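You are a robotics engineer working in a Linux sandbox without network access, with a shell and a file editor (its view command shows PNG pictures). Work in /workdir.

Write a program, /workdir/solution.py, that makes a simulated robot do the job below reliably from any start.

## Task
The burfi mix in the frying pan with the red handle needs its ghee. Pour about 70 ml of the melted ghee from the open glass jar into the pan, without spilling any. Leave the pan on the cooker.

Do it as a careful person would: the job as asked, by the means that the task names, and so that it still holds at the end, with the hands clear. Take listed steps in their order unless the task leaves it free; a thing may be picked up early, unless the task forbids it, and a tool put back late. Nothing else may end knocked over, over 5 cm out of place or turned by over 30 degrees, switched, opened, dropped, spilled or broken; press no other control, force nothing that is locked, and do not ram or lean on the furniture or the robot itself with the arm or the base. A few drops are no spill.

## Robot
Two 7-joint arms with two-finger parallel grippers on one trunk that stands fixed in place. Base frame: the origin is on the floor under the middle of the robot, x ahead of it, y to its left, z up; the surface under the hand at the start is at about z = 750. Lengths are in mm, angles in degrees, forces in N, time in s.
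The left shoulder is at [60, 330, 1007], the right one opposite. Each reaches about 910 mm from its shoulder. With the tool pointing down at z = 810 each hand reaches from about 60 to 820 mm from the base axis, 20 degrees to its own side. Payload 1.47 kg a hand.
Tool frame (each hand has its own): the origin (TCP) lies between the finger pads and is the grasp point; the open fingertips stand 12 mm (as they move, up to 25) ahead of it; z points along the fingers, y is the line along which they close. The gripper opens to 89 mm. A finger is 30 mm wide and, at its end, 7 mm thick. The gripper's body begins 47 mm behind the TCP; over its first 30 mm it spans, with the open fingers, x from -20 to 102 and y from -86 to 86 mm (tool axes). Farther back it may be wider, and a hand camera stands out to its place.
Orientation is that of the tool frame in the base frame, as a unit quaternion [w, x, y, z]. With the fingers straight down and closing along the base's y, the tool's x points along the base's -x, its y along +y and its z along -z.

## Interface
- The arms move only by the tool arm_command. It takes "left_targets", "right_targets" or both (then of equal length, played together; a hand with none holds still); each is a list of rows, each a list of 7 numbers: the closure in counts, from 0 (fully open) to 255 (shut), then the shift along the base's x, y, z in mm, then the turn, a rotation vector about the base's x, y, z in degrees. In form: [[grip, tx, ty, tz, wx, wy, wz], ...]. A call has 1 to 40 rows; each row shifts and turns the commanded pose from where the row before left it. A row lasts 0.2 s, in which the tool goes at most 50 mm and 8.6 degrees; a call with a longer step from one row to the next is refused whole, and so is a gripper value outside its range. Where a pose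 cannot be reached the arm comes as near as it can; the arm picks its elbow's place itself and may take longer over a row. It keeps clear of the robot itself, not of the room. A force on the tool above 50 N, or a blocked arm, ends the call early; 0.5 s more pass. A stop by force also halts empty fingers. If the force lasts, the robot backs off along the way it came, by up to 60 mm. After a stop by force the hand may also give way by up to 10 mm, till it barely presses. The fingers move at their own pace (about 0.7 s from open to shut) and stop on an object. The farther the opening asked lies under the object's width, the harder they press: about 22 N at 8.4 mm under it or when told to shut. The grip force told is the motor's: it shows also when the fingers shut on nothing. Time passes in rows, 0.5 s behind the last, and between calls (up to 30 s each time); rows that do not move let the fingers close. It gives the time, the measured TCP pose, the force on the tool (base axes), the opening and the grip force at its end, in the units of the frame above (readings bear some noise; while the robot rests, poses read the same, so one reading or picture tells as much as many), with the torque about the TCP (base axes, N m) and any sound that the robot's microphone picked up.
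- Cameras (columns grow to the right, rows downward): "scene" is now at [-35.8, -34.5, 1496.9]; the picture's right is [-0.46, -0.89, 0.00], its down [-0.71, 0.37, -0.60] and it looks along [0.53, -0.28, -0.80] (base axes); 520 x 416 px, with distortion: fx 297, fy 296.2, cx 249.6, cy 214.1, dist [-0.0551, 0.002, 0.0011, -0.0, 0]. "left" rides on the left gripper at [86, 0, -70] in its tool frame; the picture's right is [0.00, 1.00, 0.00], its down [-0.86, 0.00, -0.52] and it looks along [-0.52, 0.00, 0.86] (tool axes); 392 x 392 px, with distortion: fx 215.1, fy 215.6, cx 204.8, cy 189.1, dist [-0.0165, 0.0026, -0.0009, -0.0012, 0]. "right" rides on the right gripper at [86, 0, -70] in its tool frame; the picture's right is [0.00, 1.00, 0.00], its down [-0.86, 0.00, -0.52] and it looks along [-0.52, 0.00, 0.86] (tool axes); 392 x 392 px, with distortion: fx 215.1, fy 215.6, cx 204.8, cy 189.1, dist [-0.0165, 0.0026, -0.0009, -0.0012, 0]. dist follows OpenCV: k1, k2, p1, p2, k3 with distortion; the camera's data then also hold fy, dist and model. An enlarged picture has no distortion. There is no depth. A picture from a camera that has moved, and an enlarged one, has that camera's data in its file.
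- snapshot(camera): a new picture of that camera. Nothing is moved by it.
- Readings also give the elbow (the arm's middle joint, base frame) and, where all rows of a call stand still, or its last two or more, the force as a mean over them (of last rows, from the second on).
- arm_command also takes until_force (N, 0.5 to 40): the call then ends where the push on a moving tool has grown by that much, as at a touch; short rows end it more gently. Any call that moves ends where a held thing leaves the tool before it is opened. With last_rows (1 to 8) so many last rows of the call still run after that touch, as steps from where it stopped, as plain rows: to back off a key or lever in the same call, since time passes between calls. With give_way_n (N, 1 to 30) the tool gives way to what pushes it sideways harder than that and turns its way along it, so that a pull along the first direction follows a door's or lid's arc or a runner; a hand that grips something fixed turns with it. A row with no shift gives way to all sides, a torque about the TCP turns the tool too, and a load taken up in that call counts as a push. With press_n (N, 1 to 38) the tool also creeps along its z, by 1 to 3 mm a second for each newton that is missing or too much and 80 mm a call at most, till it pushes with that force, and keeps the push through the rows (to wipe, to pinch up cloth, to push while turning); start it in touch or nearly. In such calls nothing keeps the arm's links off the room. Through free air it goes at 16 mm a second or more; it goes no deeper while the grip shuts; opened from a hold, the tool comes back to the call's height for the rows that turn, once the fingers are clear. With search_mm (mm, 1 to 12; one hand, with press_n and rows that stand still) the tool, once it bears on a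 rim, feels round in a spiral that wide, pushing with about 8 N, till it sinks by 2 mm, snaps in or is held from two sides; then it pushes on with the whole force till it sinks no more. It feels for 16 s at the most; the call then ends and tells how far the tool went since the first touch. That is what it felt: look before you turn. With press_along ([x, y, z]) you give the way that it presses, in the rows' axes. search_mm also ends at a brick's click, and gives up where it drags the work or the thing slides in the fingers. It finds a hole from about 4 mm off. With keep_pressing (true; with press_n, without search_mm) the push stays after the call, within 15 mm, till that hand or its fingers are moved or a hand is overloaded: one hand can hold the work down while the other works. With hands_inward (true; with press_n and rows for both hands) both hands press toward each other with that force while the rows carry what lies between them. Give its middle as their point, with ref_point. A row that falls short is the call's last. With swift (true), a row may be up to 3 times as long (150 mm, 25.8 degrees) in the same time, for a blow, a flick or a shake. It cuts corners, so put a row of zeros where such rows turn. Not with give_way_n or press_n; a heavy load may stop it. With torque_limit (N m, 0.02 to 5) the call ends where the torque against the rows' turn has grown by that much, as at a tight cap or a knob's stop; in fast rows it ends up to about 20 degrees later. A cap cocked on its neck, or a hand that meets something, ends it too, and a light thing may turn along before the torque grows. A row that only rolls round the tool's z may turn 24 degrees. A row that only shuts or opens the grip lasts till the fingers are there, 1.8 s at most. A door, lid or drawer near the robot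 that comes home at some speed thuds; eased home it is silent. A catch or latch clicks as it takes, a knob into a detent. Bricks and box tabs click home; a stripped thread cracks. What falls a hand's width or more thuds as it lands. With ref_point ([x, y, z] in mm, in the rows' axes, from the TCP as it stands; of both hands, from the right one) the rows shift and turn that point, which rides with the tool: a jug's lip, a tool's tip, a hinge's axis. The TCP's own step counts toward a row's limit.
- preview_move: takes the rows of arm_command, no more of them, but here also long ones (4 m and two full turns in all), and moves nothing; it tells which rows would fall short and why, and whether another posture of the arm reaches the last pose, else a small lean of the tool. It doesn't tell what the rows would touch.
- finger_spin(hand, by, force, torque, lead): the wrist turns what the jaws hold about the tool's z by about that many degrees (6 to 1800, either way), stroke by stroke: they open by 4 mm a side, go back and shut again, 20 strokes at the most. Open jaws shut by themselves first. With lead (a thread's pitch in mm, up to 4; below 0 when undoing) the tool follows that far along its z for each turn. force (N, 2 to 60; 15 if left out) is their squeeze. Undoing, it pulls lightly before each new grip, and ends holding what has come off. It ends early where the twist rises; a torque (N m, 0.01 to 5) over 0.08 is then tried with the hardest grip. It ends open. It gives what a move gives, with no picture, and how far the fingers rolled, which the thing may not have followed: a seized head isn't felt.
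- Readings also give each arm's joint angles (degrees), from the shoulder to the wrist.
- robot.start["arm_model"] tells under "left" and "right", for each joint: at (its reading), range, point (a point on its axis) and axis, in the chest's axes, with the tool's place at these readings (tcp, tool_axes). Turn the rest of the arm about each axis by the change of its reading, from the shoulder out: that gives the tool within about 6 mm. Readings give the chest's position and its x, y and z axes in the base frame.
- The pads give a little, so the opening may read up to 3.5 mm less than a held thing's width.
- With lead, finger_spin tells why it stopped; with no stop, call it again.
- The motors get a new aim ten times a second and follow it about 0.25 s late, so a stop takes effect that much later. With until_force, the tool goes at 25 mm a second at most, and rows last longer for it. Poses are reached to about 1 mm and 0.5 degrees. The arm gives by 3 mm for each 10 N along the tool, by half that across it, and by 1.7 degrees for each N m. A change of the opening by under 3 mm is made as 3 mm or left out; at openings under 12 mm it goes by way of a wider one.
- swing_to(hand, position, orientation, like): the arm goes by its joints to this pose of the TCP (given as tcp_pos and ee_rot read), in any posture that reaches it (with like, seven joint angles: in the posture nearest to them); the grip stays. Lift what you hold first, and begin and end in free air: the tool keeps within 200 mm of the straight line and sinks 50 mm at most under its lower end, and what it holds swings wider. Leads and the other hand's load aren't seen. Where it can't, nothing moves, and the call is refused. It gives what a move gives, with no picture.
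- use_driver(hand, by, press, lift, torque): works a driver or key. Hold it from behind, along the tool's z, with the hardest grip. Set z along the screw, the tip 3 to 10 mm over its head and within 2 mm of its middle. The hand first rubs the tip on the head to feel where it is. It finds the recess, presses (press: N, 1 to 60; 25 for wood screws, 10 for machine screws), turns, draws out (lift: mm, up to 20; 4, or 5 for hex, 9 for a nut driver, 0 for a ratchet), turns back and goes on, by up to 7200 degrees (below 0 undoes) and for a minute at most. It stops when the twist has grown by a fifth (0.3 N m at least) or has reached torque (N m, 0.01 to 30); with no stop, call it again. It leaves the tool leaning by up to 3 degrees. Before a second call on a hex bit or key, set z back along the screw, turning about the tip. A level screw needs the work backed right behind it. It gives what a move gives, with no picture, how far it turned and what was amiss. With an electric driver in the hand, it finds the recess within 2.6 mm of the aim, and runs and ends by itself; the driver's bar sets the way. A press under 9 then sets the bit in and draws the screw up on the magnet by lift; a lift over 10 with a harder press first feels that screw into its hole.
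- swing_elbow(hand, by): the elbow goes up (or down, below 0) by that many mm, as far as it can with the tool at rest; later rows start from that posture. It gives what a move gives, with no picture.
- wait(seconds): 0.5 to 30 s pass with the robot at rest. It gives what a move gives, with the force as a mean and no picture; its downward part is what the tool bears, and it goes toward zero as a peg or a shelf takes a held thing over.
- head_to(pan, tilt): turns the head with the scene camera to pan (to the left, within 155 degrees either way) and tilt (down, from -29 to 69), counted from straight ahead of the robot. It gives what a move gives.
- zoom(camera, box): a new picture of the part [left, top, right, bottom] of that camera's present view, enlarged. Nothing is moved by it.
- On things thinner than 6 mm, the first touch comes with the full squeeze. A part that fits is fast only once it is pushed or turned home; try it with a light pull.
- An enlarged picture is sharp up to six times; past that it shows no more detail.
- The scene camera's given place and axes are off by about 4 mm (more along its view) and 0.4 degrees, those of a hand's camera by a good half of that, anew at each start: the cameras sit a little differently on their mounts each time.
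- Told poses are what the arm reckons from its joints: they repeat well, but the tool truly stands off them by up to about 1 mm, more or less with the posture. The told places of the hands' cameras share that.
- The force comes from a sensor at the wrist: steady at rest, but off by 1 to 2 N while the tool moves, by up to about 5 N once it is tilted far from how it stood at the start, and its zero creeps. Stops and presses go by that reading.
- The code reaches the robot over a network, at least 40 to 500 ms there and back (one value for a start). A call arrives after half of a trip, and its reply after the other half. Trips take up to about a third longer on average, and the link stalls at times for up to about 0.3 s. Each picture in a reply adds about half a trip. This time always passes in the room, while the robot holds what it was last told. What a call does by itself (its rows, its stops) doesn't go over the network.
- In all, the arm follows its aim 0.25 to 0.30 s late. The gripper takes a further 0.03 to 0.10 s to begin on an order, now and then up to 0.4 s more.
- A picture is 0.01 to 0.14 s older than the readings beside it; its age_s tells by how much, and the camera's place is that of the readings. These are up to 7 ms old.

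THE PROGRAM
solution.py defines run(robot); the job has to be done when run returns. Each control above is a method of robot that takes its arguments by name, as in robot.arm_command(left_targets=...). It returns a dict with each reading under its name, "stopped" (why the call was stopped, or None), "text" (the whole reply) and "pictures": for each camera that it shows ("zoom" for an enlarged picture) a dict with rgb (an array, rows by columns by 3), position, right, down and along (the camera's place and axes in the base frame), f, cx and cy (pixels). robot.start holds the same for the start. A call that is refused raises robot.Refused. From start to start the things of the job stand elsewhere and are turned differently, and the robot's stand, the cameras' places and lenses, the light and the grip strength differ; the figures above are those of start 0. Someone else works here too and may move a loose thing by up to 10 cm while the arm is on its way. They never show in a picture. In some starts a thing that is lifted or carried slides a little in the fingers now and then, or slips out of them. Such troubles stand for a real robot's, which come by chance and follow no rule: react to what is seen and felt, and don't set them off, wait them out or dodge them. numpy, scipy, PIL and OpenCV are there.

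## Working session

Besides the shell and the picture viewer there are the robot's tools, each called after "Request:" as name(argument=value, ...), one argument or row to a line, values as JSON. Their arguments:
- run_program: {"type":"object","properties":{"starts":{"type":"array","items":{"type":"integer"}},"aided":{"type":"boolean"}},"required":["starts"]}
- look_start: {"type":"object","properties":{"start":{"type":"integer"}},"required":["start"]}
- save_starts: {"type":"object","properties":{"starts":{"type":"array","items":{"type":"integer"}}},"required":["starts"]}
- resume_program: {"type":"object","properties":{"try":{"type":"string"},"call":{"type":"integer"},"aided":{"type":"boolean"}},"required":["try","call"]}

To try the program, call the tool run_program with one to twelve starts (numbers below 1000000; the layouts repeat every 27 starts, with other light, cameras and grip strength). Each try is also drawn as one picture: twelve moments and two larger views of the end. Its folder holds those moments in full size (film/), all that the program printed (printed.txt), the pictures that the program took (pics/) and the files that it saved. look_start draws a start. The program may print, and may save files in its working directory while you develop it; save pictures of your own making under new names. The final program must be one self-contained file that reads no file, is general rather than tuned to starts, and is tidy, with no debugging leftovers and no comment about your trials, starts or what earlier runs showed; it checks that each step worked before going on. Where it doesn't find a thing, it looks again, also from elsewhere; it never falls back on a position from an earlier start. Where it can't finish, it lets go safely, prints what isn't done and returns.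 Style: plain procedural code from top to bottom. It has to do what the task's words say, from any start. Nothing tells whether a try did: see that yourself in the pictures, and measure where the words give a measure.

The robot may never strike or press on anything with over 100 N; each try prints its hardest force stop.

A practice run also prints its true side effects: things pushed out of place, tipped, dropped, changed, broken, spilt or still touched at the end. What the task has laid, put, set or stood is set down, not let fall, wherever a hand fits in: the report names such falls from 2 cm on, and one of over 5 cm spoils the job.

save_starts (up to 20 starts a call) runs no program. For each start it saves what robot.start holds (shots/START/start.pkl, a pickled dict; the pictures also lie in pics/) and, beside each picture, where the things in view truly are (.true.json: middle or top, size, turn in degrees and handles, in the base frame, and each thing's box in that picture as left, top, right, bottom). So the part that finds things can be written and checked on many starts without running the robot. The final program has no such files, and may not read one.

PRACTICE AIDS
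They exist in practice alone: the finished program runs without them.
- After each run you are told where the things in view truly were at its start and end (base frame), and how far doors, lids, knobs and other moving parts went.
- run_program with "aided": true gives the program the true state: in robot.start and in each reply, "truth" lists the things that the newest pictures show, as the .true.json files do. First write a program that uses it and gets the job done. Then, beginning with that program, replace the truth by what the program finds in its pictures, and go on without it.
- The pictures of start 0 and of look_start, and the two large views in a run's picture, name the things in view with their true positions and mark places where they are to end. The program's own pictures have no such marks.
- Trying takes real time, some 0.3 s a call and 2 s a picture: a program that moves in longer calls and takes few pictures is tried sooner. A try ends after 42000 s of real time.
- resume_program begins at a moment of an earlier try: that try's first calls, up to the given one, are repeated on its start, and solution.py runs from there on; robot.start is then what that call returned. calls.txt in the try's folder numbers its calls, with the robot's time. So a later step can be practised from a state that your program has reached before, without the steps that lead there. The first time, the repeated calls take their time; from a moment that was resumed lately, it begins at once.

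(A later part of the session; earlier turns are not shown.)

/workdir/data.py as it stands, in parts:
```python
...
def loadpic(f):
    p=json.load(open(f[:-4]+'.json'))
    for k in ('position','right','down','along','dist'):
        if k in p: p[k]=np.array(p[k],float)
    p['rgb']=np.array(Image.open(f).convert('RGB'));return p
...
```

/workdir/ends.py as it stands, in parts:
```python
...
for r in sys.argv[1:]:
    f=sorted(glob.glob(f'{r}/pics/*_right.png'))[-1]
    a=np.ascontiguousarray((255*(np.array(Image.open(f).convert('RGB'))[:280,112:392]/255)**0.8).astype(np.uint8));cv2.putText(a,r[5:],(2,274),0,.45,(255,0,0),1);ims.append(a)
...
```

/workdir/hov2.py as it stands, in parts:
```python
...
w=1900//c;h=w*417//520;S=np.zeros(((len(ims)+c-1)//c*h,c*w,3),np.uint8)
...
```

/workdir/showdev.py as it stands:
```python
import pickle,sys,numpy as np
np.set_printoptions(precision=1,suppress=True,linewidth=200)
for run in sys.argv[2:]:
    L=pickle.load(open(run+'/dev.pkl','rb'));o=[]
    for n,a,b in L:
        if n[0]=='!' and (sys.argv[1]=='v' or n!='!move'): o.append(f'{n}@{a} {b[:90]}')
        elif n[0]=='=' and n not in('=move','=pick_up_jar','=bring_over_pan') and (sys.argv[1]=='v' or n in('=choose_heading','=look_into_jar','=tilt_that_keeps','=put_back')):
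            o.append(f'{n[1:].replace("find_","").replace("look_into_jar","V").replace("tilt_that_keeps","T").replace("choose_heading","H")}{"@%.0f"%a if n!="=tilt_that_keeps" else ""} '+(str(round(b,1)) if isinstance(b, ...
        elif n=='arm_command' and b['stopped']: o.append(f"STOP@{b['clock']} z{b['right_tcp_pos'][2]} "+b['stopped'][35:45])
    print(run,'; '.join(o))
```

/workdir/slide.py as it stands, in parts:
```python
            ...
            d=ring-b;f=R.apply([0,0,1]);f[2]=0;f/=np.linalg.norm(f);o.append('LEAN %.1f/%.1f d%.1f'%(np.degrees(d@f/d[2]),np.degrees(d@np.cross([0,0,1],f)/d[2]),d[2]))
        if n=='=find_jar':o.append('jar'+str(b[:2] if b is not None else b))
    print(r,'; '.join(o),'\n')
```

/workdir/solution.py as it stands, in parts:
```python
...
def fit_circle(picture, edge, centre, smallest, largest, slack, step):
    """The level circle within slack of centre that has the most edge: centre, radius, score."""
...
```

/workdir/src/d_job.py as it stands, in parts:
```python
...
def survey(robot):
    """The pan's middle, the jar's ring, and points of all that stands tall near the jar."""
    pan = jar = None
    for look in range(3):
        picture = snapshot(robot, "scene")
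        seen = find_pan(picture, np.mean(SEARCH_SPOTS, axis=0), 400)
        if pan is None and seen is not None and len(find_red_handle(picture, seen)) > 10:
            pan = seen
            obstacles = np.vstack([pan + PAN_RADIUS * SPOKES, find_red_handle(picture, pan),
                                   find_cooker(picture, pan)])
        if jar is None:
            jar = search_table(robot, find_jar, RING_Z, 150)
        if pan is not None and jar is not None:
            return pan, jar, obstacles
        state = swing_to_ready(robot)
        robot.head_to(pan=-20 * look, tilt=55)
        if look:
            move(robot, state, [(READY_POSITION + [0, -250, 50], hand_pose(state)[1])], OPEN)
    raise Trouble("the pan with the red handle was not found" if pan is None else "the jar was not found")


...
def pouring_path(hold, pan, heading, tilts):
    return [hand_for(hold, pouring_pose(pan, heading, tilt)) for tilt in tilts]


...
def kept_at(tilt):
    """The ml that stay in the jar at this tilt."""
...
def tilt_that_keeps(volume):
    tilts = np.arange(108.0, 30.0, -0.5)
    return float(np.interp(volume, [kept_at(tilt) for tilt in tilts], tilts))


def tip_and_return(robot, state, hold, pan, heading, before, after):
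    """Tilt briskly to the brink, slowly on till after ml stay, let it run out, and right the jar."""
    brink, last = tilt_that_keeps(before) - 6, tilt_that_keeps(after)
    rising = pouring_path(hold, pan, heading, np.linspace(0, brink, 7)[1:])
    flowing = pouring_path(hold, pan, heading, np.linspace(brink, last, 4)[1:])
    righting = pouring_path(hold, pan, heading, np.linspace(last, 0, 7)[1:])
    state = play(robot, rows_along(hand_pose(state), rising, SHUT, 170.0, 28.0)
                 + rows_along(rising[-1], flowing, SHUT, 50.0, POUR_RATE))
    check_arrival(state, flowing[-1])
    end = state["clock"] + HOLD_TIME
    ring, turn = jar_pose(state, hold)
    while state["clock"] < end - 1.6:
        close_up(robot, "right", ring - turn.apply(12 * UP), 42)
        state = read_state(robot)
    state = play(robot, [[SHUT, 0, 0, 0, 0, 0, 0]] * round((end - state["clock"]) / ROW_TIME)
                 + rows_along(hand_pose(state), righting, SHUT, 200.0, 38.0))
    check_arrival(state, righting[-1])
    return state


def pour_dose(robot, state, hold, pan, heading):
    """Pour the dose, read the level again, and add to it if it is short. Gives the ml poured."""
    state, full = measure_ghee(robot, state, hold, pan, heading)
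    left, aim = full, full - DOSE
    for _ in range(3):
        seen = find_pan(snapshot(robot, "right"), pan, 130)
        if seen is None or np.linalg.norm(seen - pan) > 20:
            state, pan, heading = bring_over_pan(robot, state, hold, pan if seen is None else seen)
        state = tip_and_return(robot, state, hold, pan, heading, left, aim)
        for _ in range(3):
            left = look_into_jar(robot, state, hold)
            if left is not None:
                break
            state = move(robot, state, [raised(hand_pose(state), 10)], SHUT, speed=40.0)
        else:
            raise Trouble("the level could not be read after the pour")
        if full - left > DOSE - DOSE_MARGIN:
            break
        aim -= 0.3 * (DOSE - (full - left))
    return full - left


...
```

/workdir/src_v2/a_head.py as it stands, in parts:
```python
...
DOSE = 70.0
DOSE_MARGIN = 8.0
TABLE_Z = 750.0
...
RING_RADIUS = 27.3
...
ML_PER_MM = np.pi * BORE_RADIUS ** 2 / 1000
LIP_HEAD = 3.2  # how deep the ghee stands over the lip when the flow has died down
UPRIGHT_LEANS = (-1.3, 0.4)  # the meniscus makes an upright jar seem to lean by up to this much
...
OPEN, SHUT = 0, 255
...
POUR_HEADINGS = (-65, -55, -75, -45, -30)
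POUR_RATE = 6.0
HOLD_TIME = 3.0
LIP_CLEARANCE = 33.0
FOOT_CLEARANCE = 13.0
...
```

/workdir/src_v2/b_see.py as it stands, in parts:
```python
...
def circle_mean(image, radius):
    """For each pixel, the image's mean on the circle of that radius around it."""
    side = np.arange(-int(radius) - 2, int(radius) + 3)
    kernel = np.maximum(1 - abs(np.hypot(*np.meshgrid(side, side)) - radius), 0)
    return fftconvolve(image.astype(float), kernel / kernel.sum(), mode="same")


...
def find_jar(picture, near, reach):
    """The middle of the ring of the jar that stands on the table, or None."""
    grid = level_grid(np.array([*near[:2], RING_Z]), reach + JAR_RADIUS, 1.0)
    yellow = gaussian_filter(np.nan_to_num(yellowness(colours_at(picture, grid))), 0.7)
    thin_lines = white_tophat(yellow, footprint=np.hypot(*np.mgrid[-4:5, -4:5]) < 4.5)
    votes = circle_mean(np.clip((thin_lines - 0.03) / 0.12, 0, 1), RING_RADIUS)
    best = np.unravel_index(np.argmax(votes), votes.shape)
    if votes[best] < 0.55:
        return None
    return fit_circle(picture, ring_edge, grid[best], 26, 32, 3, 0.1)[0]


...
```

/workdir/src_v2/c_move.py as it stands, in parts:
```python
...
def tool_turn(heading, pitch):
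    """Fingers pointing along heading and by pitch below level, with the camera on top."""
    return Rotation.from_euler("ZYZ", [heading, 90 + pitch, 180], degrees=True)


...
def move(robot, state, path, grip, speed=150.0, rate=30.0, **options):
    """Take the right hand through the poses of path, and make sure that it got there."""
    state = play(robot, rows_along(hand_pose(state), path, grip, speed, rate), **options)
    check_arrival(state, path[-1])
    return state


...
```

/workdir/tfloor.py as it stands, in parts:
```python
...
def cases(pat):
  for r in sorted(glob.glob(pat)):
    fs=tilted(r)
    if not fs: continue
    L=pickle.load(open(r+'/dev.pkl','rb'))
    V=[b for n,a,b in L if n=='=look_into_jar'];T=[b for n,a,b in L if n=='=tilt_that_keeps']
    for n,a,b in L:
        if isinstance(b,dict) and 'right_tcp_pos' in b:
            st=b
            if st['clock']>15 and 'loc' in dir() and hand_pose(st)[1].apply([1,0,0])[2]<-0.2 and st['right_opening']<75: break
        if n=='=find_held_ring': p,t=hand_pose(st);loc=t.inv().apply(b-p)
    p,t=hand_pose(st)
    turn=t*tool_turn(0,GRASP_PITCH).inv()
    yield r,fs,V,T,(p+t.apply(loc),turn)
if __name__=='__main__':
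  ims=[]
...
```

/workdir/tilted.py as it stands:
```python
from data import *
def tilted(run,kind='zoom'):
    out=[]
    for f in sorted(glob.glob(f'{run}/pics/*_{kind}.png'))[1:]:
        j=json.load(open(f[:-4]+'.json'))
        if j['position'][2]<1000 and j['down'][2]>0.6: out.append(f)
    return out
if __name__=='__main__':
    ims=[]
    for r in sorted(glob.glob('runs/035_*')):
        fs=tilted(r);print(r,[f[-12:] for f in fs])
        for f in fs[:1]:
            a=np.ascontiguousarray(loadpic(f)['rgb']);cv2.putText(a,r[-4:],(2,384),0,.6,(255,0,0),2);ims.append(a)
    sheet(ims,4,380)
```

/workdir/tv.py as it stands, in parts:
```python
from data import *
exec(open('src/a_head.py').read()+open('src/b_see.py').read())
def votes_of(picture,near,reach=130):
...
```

View /workdir/pics/m1.png

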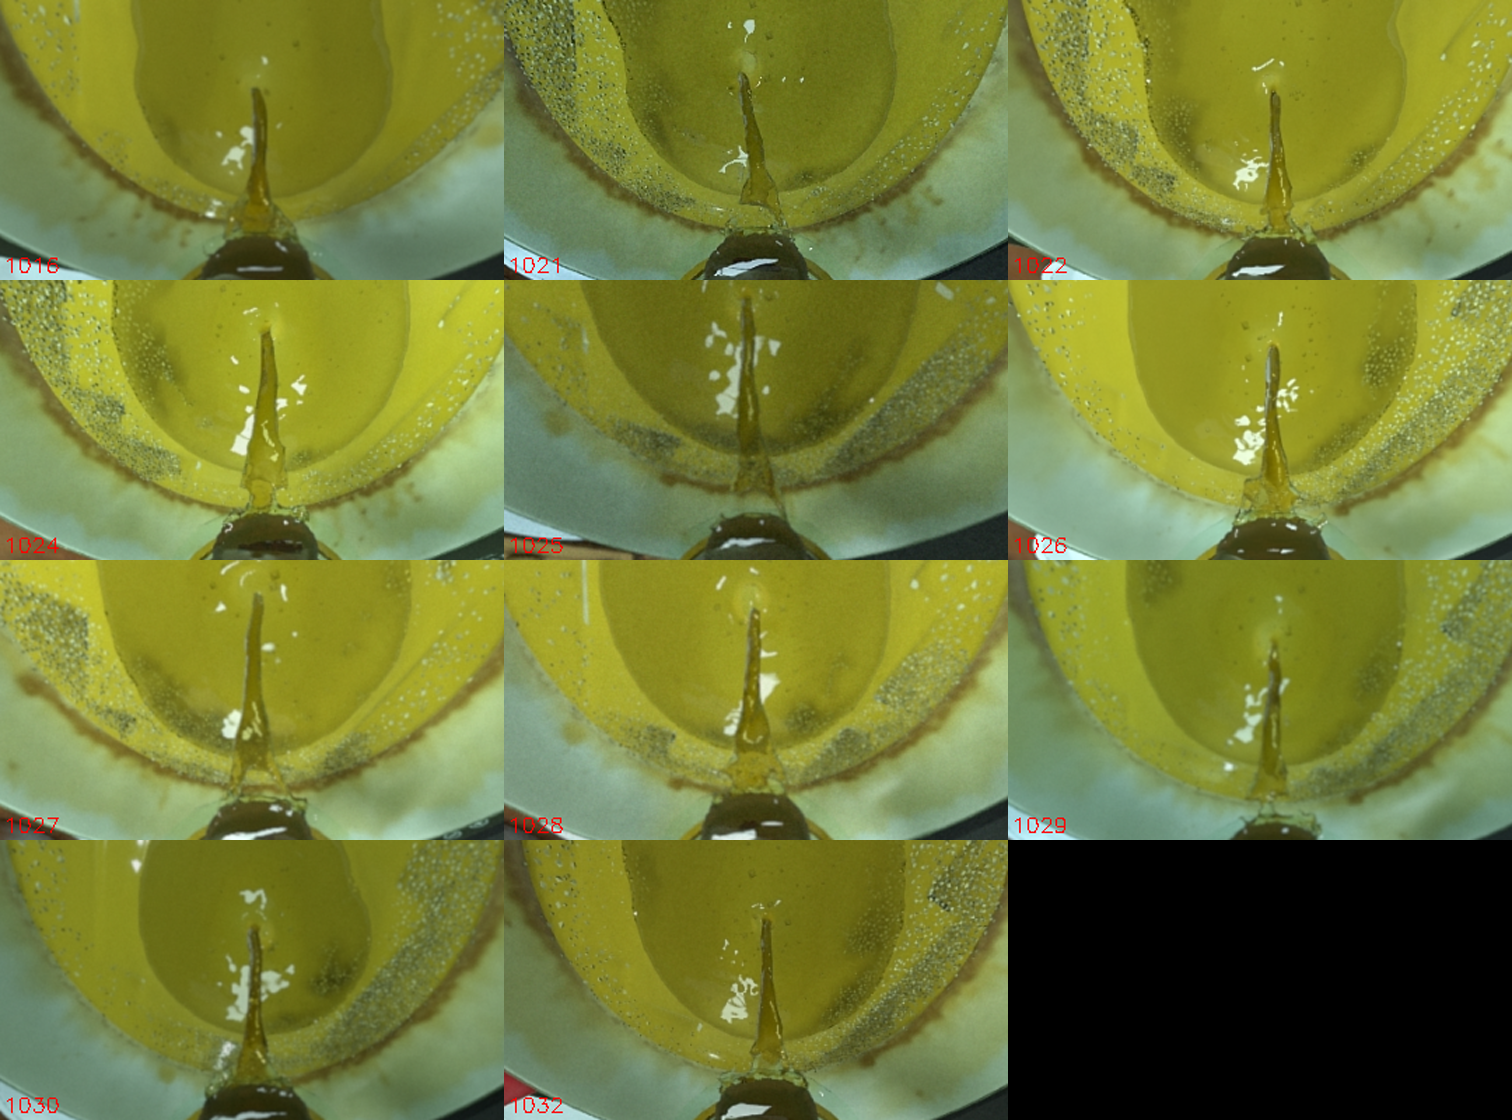

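```bash
cd /workdir && cat hov2.py; tail -12 runs/033_start1016/solution.py | cut -c1-400; python3 - <<'E'
from tfloor import *
pan,P=pickle.load(open('runs/033_start1016/w.pkl','rb'))
for tag,t,p in P:
    c,r,s=fit_circle(p,rim_edge,np.array([478,-165,857.]),126,136,18,0.5)
    print(tag,t,c,round(r,1),round(s,2))
E
```

```text
from data import *
import sys
r=sys.argv[1];pan,P=pickle.load(open(f'runs/{r}/w.pkl','rb'))
ims=[];prev=None
for tag,t,p in P:
    a=p['rgb'].copy();cv2.putText(a,f'{tag} {t:.0f}',(5,40),0,1.4,(255,0,0),3);ims.append(a)
idx=eval(sys.argv[2]) if len(sys.argv)>2 else range(len(ims))
ims=[ims[i] for i in idx];c=int(sys.argv[3]) if len(sys.argv)>3 else 8
w=1900//c;h=w*417//520;S=np.zeros(((len(ims)+c-1)//c*h,c*w,3),np.uint8)
for i,a in enumerate(ims): S[i//c*h:i//c*h+h,i%c*w:i%c*w+w]=cv2.resize(a,(w,h),interpolation=cv2.INTER_AREA)
Image.fromarray(S).save('pics/m1.png')
        for k in range(n):
            p=robot.zoom(camera='scene',box=box)['pictures']['zoom']
            P.append((tag,S['s']['clock'],{k:p.get(k) for k in('rgb','position','right','down','along','f','cx','cy')}))
            if k<n-1 and gap: S['s']=robot.wait(seconds=gap)
    def go(d,speed=150.):
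        p,t=hand_pose(S['s']);S['s']=move(robot,S['s'],[(p+d,t)],SHUT,speed=speed)
    def tip(a,rate=25.,dz=0):
        p,t=hand_pose(S['s']);S['s']=move(robot,S['s'],[(p+dz*UP,Rotation.from_rotvec(a*jar_turn(-65).apply([0,1,0]),degrees=True)*t)],SHUT,rate=rate)
    try:
        see('hold',9,0);S['s']=robot.arm_command(right_targets=[[255, -0.64, 1.91, 3.78, -6.41, -3.06, -0.12], [255, -0.64, 1.91, 3.78, -6.41, -3.06, -0.12], [255, -0.4, 0.86, 4.1, -6.47, -3.02, 0.0], [255, -0.4, 0.86, 4.1, -6.47, -3.02, 0.0], [255, -4.19, 8.99, 20.97, -6.47, -3.02, 0.0], [255, -4.19, 8.99, 20.97, -6.47, -3.02, 0.0], [255, -2.47, 5.29, 13.02, -6.47, -3.02, -0.0], [255, -2.47, 5.29
    except Exception: print(traceback.format_exc()[-400:])
    pickle.dump((pan,P),open('w.pkl','wb'))
hold 41.2 [ 460.2 -170.2  857. ] 130.4 0.48
hold 41.2 [ 459.5 -170.4  857. ] 130.0 0.51
hold 41.2 [ 459.5 -170.4  857. ] 130.0 0.51
hold 41.2 [ 460.2 -170.7  857. ] 130.4 0.48
hold 41.2 [ 460.2 -170.7  857. ] 130.2 0.51
hold 41.2 [ 460.2 -170.7  857. ] 130.4 0.48
hold 41.2 [ 460.5 -170.7  857. ] 130.4 0.49
hold 41.2 [ 459.5 -170.9  857. ] 129.9 0.51
hold 41.2 [ 459.5 -170.9  857. ] 130.1 0.5
up 46.0 [ 460.2 -173.8  857. ] 129.8 0.46
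up 47.8 [ 460.2 -173.8  857. ] 129.6 0.47
up 49.6 [ 460.2 -174.2  857. ] 129.7 0.47
```

```bash
cd /workdir && python3 showdev.py v runs/032_start1016 | tr ';' '\n' | grep -i "pan"; python3 showdev.py v runs/035_start1016 | tr ';' '\n' | grep -i "pan"; python3 hov2.py 033_start1016 "[0,2,4,6,8,9]" 3
```

```text
runs/032_start1016 pan@3 [ 461.5 -165.   857. ]
 pan@30 [ 455.  -169.5  857. ]
 pan@34 [ 456.  -169.5  857. ]
 pan@47 [ 458.5 -182.5  857. ]
 pan@60 [ 459.  -183.5  857. ]
runs/035_start1016 pan@3 [ 461.5 -165.   857. ]
 pan@30 [ 456.5 -170.   857. ]
 pan@34 [ 456. -169.  857.]
```

View /workdir/pics/m1.png

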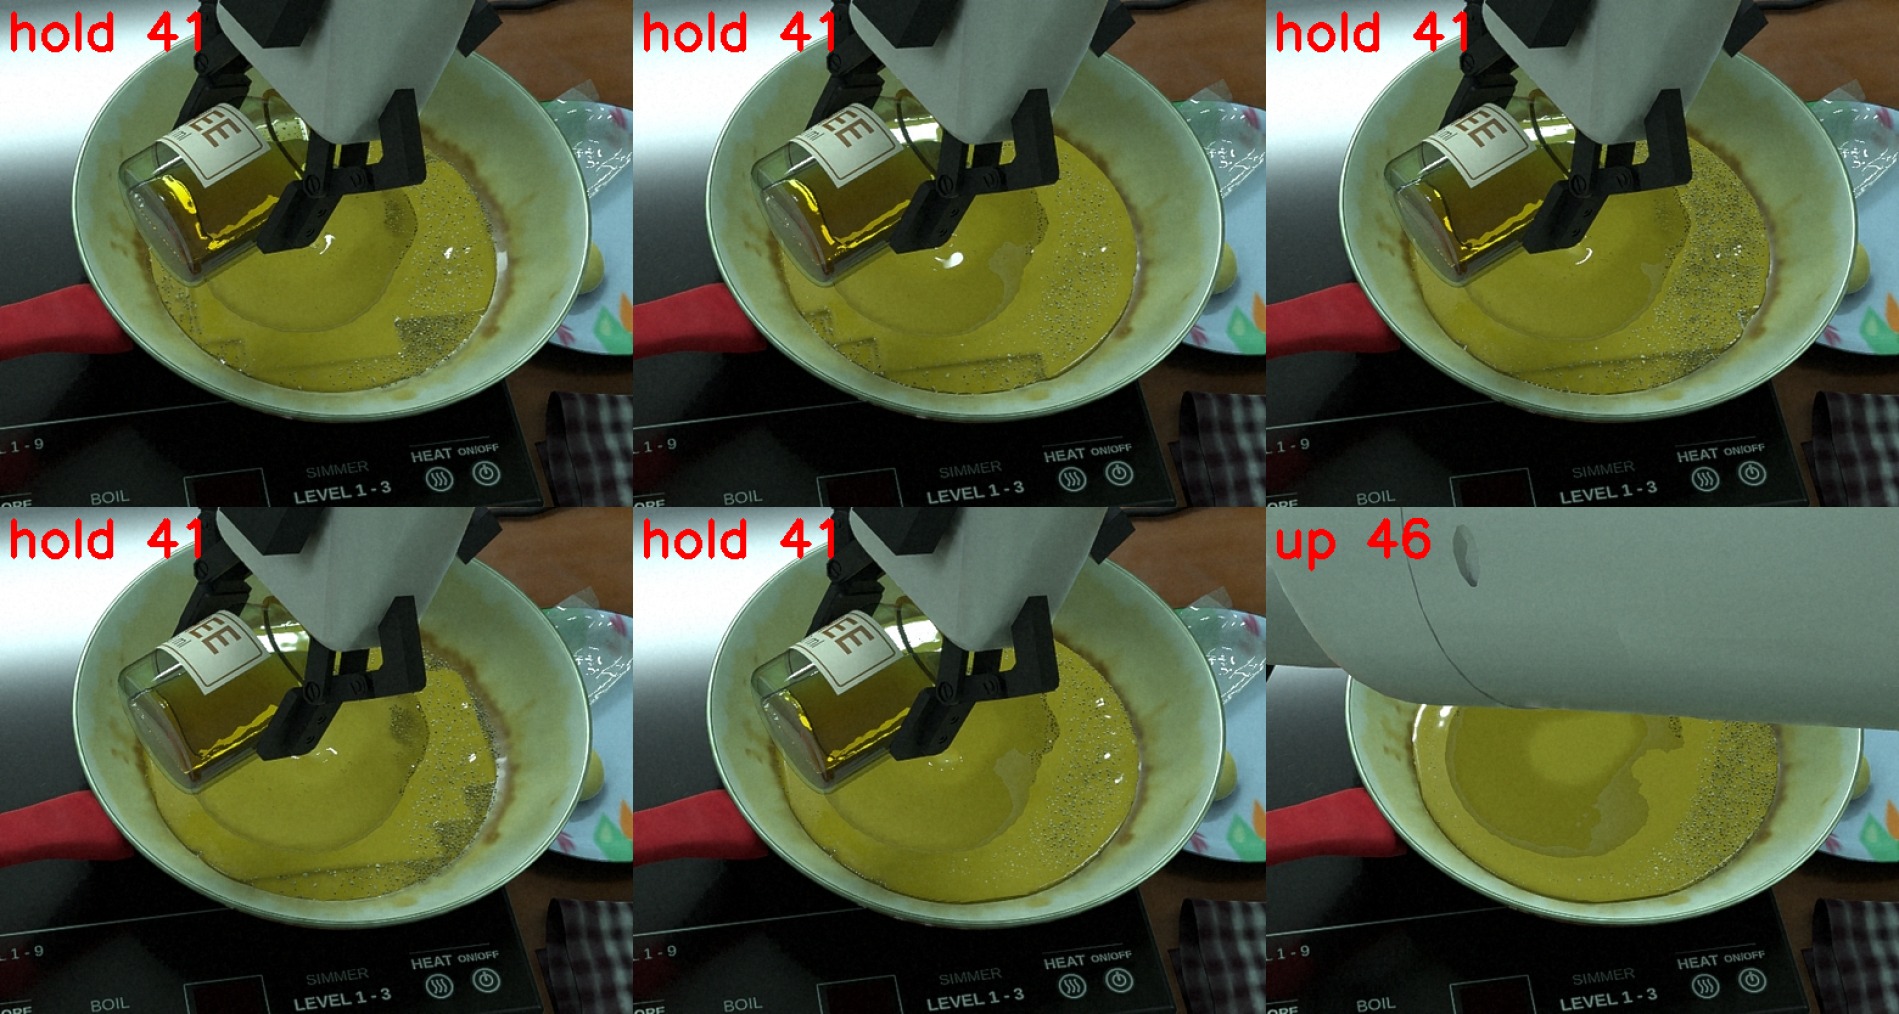

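```bash
cd /workdir && cp src_v2/d_job.py src/d_job.py && python3 - <<'E'
s=open('src/d_job.py').read()
a=s.index('def tip_and_return');b=s.index('def pour_dose')
s=s[:a]+'''def tip_and_return(robot, state, hold, pan, heading, before, after):
    """Tilt briskly to the brink, gently on till after ml stay, let it run out, and right the jar."""
    brink, last = tilt_that_keeps(before) - 6, tilt_that_keeps(after)
    tilts = [*np.linspace(0, brink, 13)[1:], *np.linspace(brink, last, FLOW_ROWS + 1)[1:],
             *[last] * HOLD_ROWS, *np.linspace(last, 0, 13)[1:]]
    return move(robot, state, pouring_path(hold, pan, heading, tilts), SHUT, speed=200.0, rate=40.0)


'''+s[b:]
s=s.replace('''        aim -= 0.3 * (DOSE - (full - left))
''','')
s=s.replace('''    left, aim = full, full - DOSE
''','''    left = full
''').replace("heading, left, aim)","heading, left, full - DOSE)")
open('src/d_job.py','w').write(s)
s=open('src/a_head.py').read()
s=s.replace('''POUR_RATE = 6.0
HOLD_TIME = 3.0
''','''FLOW_ROWS = 9
HOLD_ROWS = 10
''').replace("LIP_HEAD = 3.2","LIP_HEAD = 4.8").replace("DOSE_MARGIN = 8.0","DOSE_MARGIN = 10.0")
open('src/a_head.py','w').write(s)
s=open('src/b_see.py').read()
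s=s.replace('''    votes = circle_mean(np.clip((thin_lines - 0.03) / 0.12, 0, 1), RING_RADIUS)
''','''    thin_lines = np.clip((thin_lines - 0.03) / 0.12, 0, 1)
    votes = np.max([circle_mean(thin_lines, RING_RADIUS * scale) for scale in (0.92, 1.0, 1.08)], axis=0)
''').replace("grid[best], 26, 32, 3, 0.1)[0]","grid[best], 24.5, 33.5, 4, 0.1)[0]")
open('src/b_see.py','w').write(s)
E
cat > tjar.py <<'E'
from data import *
import sys
from multiprocessing import Pool
np.set_printoptions(precision=1,suppress=True,linewidth=200)
def ns(d):
    g={};exec(open(d+'/a_head.py').read()+open(d+'/b_see.py').read().replace("    if votes[best] < 0.55:","    global VOTE;VOTE=votes[best]\n    if votes[best] < 0.55:"),g);return g
O,N=ns('src_v2'),ns('src')
def one(r):
    L=pickle.load(open(r+'/dev.pkl','rb'));J=[b for n,a,b in L if n=='=find_jar' and b is not None]
    near=J[1];o=r[5:]
    for f in sorted(glob.glob(r+'/pics/*_right.png'))[1:4]:
        p=loadpic(f);a=O['find_jar'](p,near,130);b=N['find_jar'](p,near,130)
        d='%.1f'%np.linalg.norm(a-b) if a is not None and b is not None else str((a is not None,b is not None))
        q=dict(p);rgb=p['rgb'].copy();u=N['project'](p,near+42*N['SPOKES']-np.array([0,0,5]));cv2.fillPoly(rgb,[u.astype(np.int32)],(110,70,40));q['rgb']=rgb
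        v,w=O['VOTE'],N['VOTE'];N['find_jar'](q,near,130)
        o+=f' | {v:.2f}>{w:.2f} d{d} other {N["VOTE"]:.2f}'
    return o
if __name__=='__main__':
    for o in Pool(4).map(one,sorted(glob.glob('runs/0[23][025]_*/'))): print(o)
E
sed -i "s#glob.glob('runs/0\[23\]\[025\]_\*/')#[r for k in('020','032','035') for r in glob.glob(f'runs/{k}_*')]#" tjar.py; python3 tjar.py; python3 - <<'E'
exec(''.join(open('/workdir/src/%s.py'%n).read() for n in('a_head','b_see','c_move','d_job')))
print([(t,round(kept_at(t),1)) for t in (65,70,75,80,85,89,91,95,100,105,108)])
hold=dict(ring=np.array([22.,0,-8]),turn=tool_turn(0,31).inv())
for full in (85,125):
    class R:
        def arm_command(s,right_targets): print(len(right_targets),np.round([[np.linalg.norm(r[1:4]),np.linalg.norm(r[4:])] for r in right_targets],1).T.tolist());return dict(stopped=None)
    p,t=pouring_path(hold,np.array([550,-150,857.]),-65,[0])[0]
    try: tip_and_return(R(),dict(right_tcp_pos=p,right_ee_rot=np.roll(t.as_quat(),1)),hold,np.array([550,-150,857.]),-65,full,full-70)
    except KeyError: pass
E
```

```text
020_start1003 | 0.82>0.91 d0.1 other 0.15 | 1.00>1.00 d0.0 other 0.17 | 0.96>0.98 d0.1 other 0.17
020_start1004 | 0.82>0.92 d0.1 other 0.12 | 1.00>1.00 d0.5 other 0.17 | 0.92>0.97 d0.1 other 0.14
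020_start1005 | 0.83>0.89 d0.0 other 0.17 | 0.98>1.00 d0.1 other 0.24 | 0.88>1.00 d0.1 other 0.20
020_start1007 | 0.90>0.93 d0.1 other 0.21 | 0.88>0.95 d0.0 other 0.24 | 0.91>0.96 d0.1 other 0.20
020_start1009 | 0.78>0.88 d0.0 other 0.13 | 0.90>0.97 d0.0 other 0.21 | 0.81>0.97 d0.0 other 0.21
020_start1011 | 0.73>0.86 d0.1 other 0.13 | 0.85>0.94 d0.1 other 0.15 | 0.84>0.95 d0.1 other 0.16
020_start1012 | 0.85>0.89 d0.0 other 0.15 | 0.96>0.96 d0.0 other 0.20 | 0.97>0.97 d0.1 other 0.24
020_start1014 | 0.83>0.87 d0.0 other 0.23 | 0.94>0.94 d0.1 other 0.18 | 0.94>0.94 d0.1 other 0.17
032_start1005 | 0.83>0.88 d0.1 other 0.16 | 0.98>1.00 d0.0 other 0.24 | 0.88>1.00 d0.0 other 0.19
032_start1011 | 0.76>0.87 d0.1 other 0.14 | 0.84>0.93 d0.1 other 0.16 | 0.81>0.96 d0.0 other 0.16
032_start1016 | 0.87>0.87 d0.0 other 0.14 | 1.00>1.00 d0.0 other 0.15 | 1.00>1.00 d0.0 other 0.13
032_start1017 | 0.81>0.91 d0.0 other 0.07 | 0.99>1.00 d0.1 other 0.18 | 0.93>1.00 d0.0 other 0.13
032_start1018 | 0.86>0.93 d0.0 other 0.13 | 1.00>1.00 d0.1 other 0.16 | 0.96>0.96 d0.0 other 0.11
032_start1019 | 0.78>0.82 d0.1 other 0.27 | 1.00>1.00 d0.0 other 0.18 | 0.97>0.97 d0.0 other 0.17
032_start1020 | 0.80>0.89 d0.1 other 0.09 | 0.99>1.00 d0.0 other 0.13 | 0.90>1.00 d0.0 other 0.09
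032_start1023 | 0.81>0.88 d0.0 other 0.30 | 1.00>1.00 d0.0 other 0.21 | 0.96>0.96 d0.1 other 0.24
035_start1016 | 0.86>0.86 d0.0 other 0.14 | 1.00>1.00 d0.0 other 0.14 | 1.00>1.00 d0.1 other 0.13
035_start1021 | 0.92>0.93 d0.1 other 0.24 | 1.00>1.00 d0.1 other 0.26 | 0.95>0.97 d0.0 other 0.23
035_start1022 | 0.95>0.95 d0.1 other 0.23 | 0.99>1.00 d0.1 other 0.11 | 0.97>0.97 d0.0 other 0.13
035_start1024 | 0.84>0.89 d0.1 other 0.17 | 1.00>1.00 d0.1 other 0.18 | 0.93>0.98 d0.1 other 0.18
035_start1025 | 0.80>0.80 d0.0 other 0.25 | 1.00>1.00 d0.1 other 0.20 | 0.98>0.98 d0.0 other 0.17
035_start1026 | 0.84>0.85 d0.0 other 0.10 | 0.99>0.99 d0.1 other 0.22 | 0.98>0.98 d0.0 other 0.18
035_start1027 | 0.78>0.79 d0.0 other 0.11 | 0.99>0.99 d0.0 other 0.20 | 0.99>0.99 d0.0 other 0.17
035_start1028 | 0.76>0.81 d0.0 other 0.21 | 0.97>0.97 d0.1 other 0.21 | 0.94>0.99 d0.1 other 0.20
035_start1029 | 0.71>0.74 d0.0 other 0.15 | 0.98>0.98 d0.1 other 0.23 | 0.82>0.91 d0.1 other 0.21
035_start1030 | 0.79>0.86 d0.0 other 0.15 | 1.00>1.00 d0.1 other 0.17 | 0.95>0.98 d0.1 other 0.16
035_start1032 | 0.81>0.90 d0.0 other 0.25 | 0.99>0.99 d0.1 other 0.20 | 0.95>1.00 d0.0 other 0.19
035_start1033 | 0.79>0.95 d0.1 other 0.06 | 0.93>1.00 d0.0 other 0.15 | 0.50>1.00 d(False, True) other 0.08
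[(65, np.float64(151.7)), (70, np.float64(125.5)), (75, np.float64(99.8)), (80, np.float64(75.5)), (85, np.float64(53.0)), (89, np.float64(36.7)), (91, np.float64(30.6)), (95, np.float64(22.1)), (100, np.float64(13.9)), (105, np.float64(10.0)), (108, np.float64(9.0))]
40 [[1.8, 2.2, 3.8, 5.8, 8.2, 10.9, 14.1, 18.0, 22.6, 10.8, 3.9, 4.7, 2.6, 2.8, 3.0, 2.3, 2.5, 2.5, 2.5, 2.5, 2.5, 0.0, 0.0, 0.0, 0.0, 0.0, 0.0, 0.0, 0.0, 0.0, 0.0, 7.0, 5.8, 8.0, 6.6, 5.1, 26.8, 25.3, 18.1, 12.4], [6.0, 6.0, 6.0, 6.0, 6.0, 6.0, 6.0, 6.0, 6.0, 6.0, 6.0, 6.0, 3.0, 3.0, 3.0, 3.0, 3.0, 3.0, 3.0, 3.0, 3.0, 0.0, 0.0, 0.0, 0.0, 0.0, 0.0, 0.0, 0.0, 0.0, 0.0, 8.3, 8.3, 8.3, 8.3, 8.3, 8.3, 8.3, 8.3, 8.3]]
3 [[7.9, 4.2, 2.3], [8.3, 8.3, 8.3]]
40 [[1.7, 1.8, 3.0, 4.5, 6.2, 8.2, 10.5, 13.1, 16.3, 20.0, 12.5, 3.3, 1.6, 1.7, 1.8, 1.9, 2.0, 2.1, 2.2, 2.3, 1.1, 0.0, 0.0, 0.0, 0.0, 0.0, 0.0, 0.0, 0.0, 0.0, 0.0, 5.6, 6.2, 5.1, 4.1, 27.0, 21.8, 16.4, 12.1, 8.5], [5.3, 5.3, 5.3, 5.3, 5.3, 5.3, 5.3, 5.3, 5.3, 5.3, 5.3, 5.3, 2.3, 2.3, 2.3, 2.3, 2.3, 2.3, 2.3, 2.3, 2.3, 0.0, 0.0, 0.0, 0.0, 0.0, 0.0, 0.0, 0.0, 0.0, 0.0, 7.0, 7.0, 7.0, 7.0, 7.0, 7.0, 7.0, 7.0, 7.0]]
3 [[5.5, 3.0, 2.1], [7.0, 7.0, 7.0]]
```

```bash
cd /workdir && python3 exp.py "*:DOSE_MARGIN=30"
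```

```text
(no output)
```

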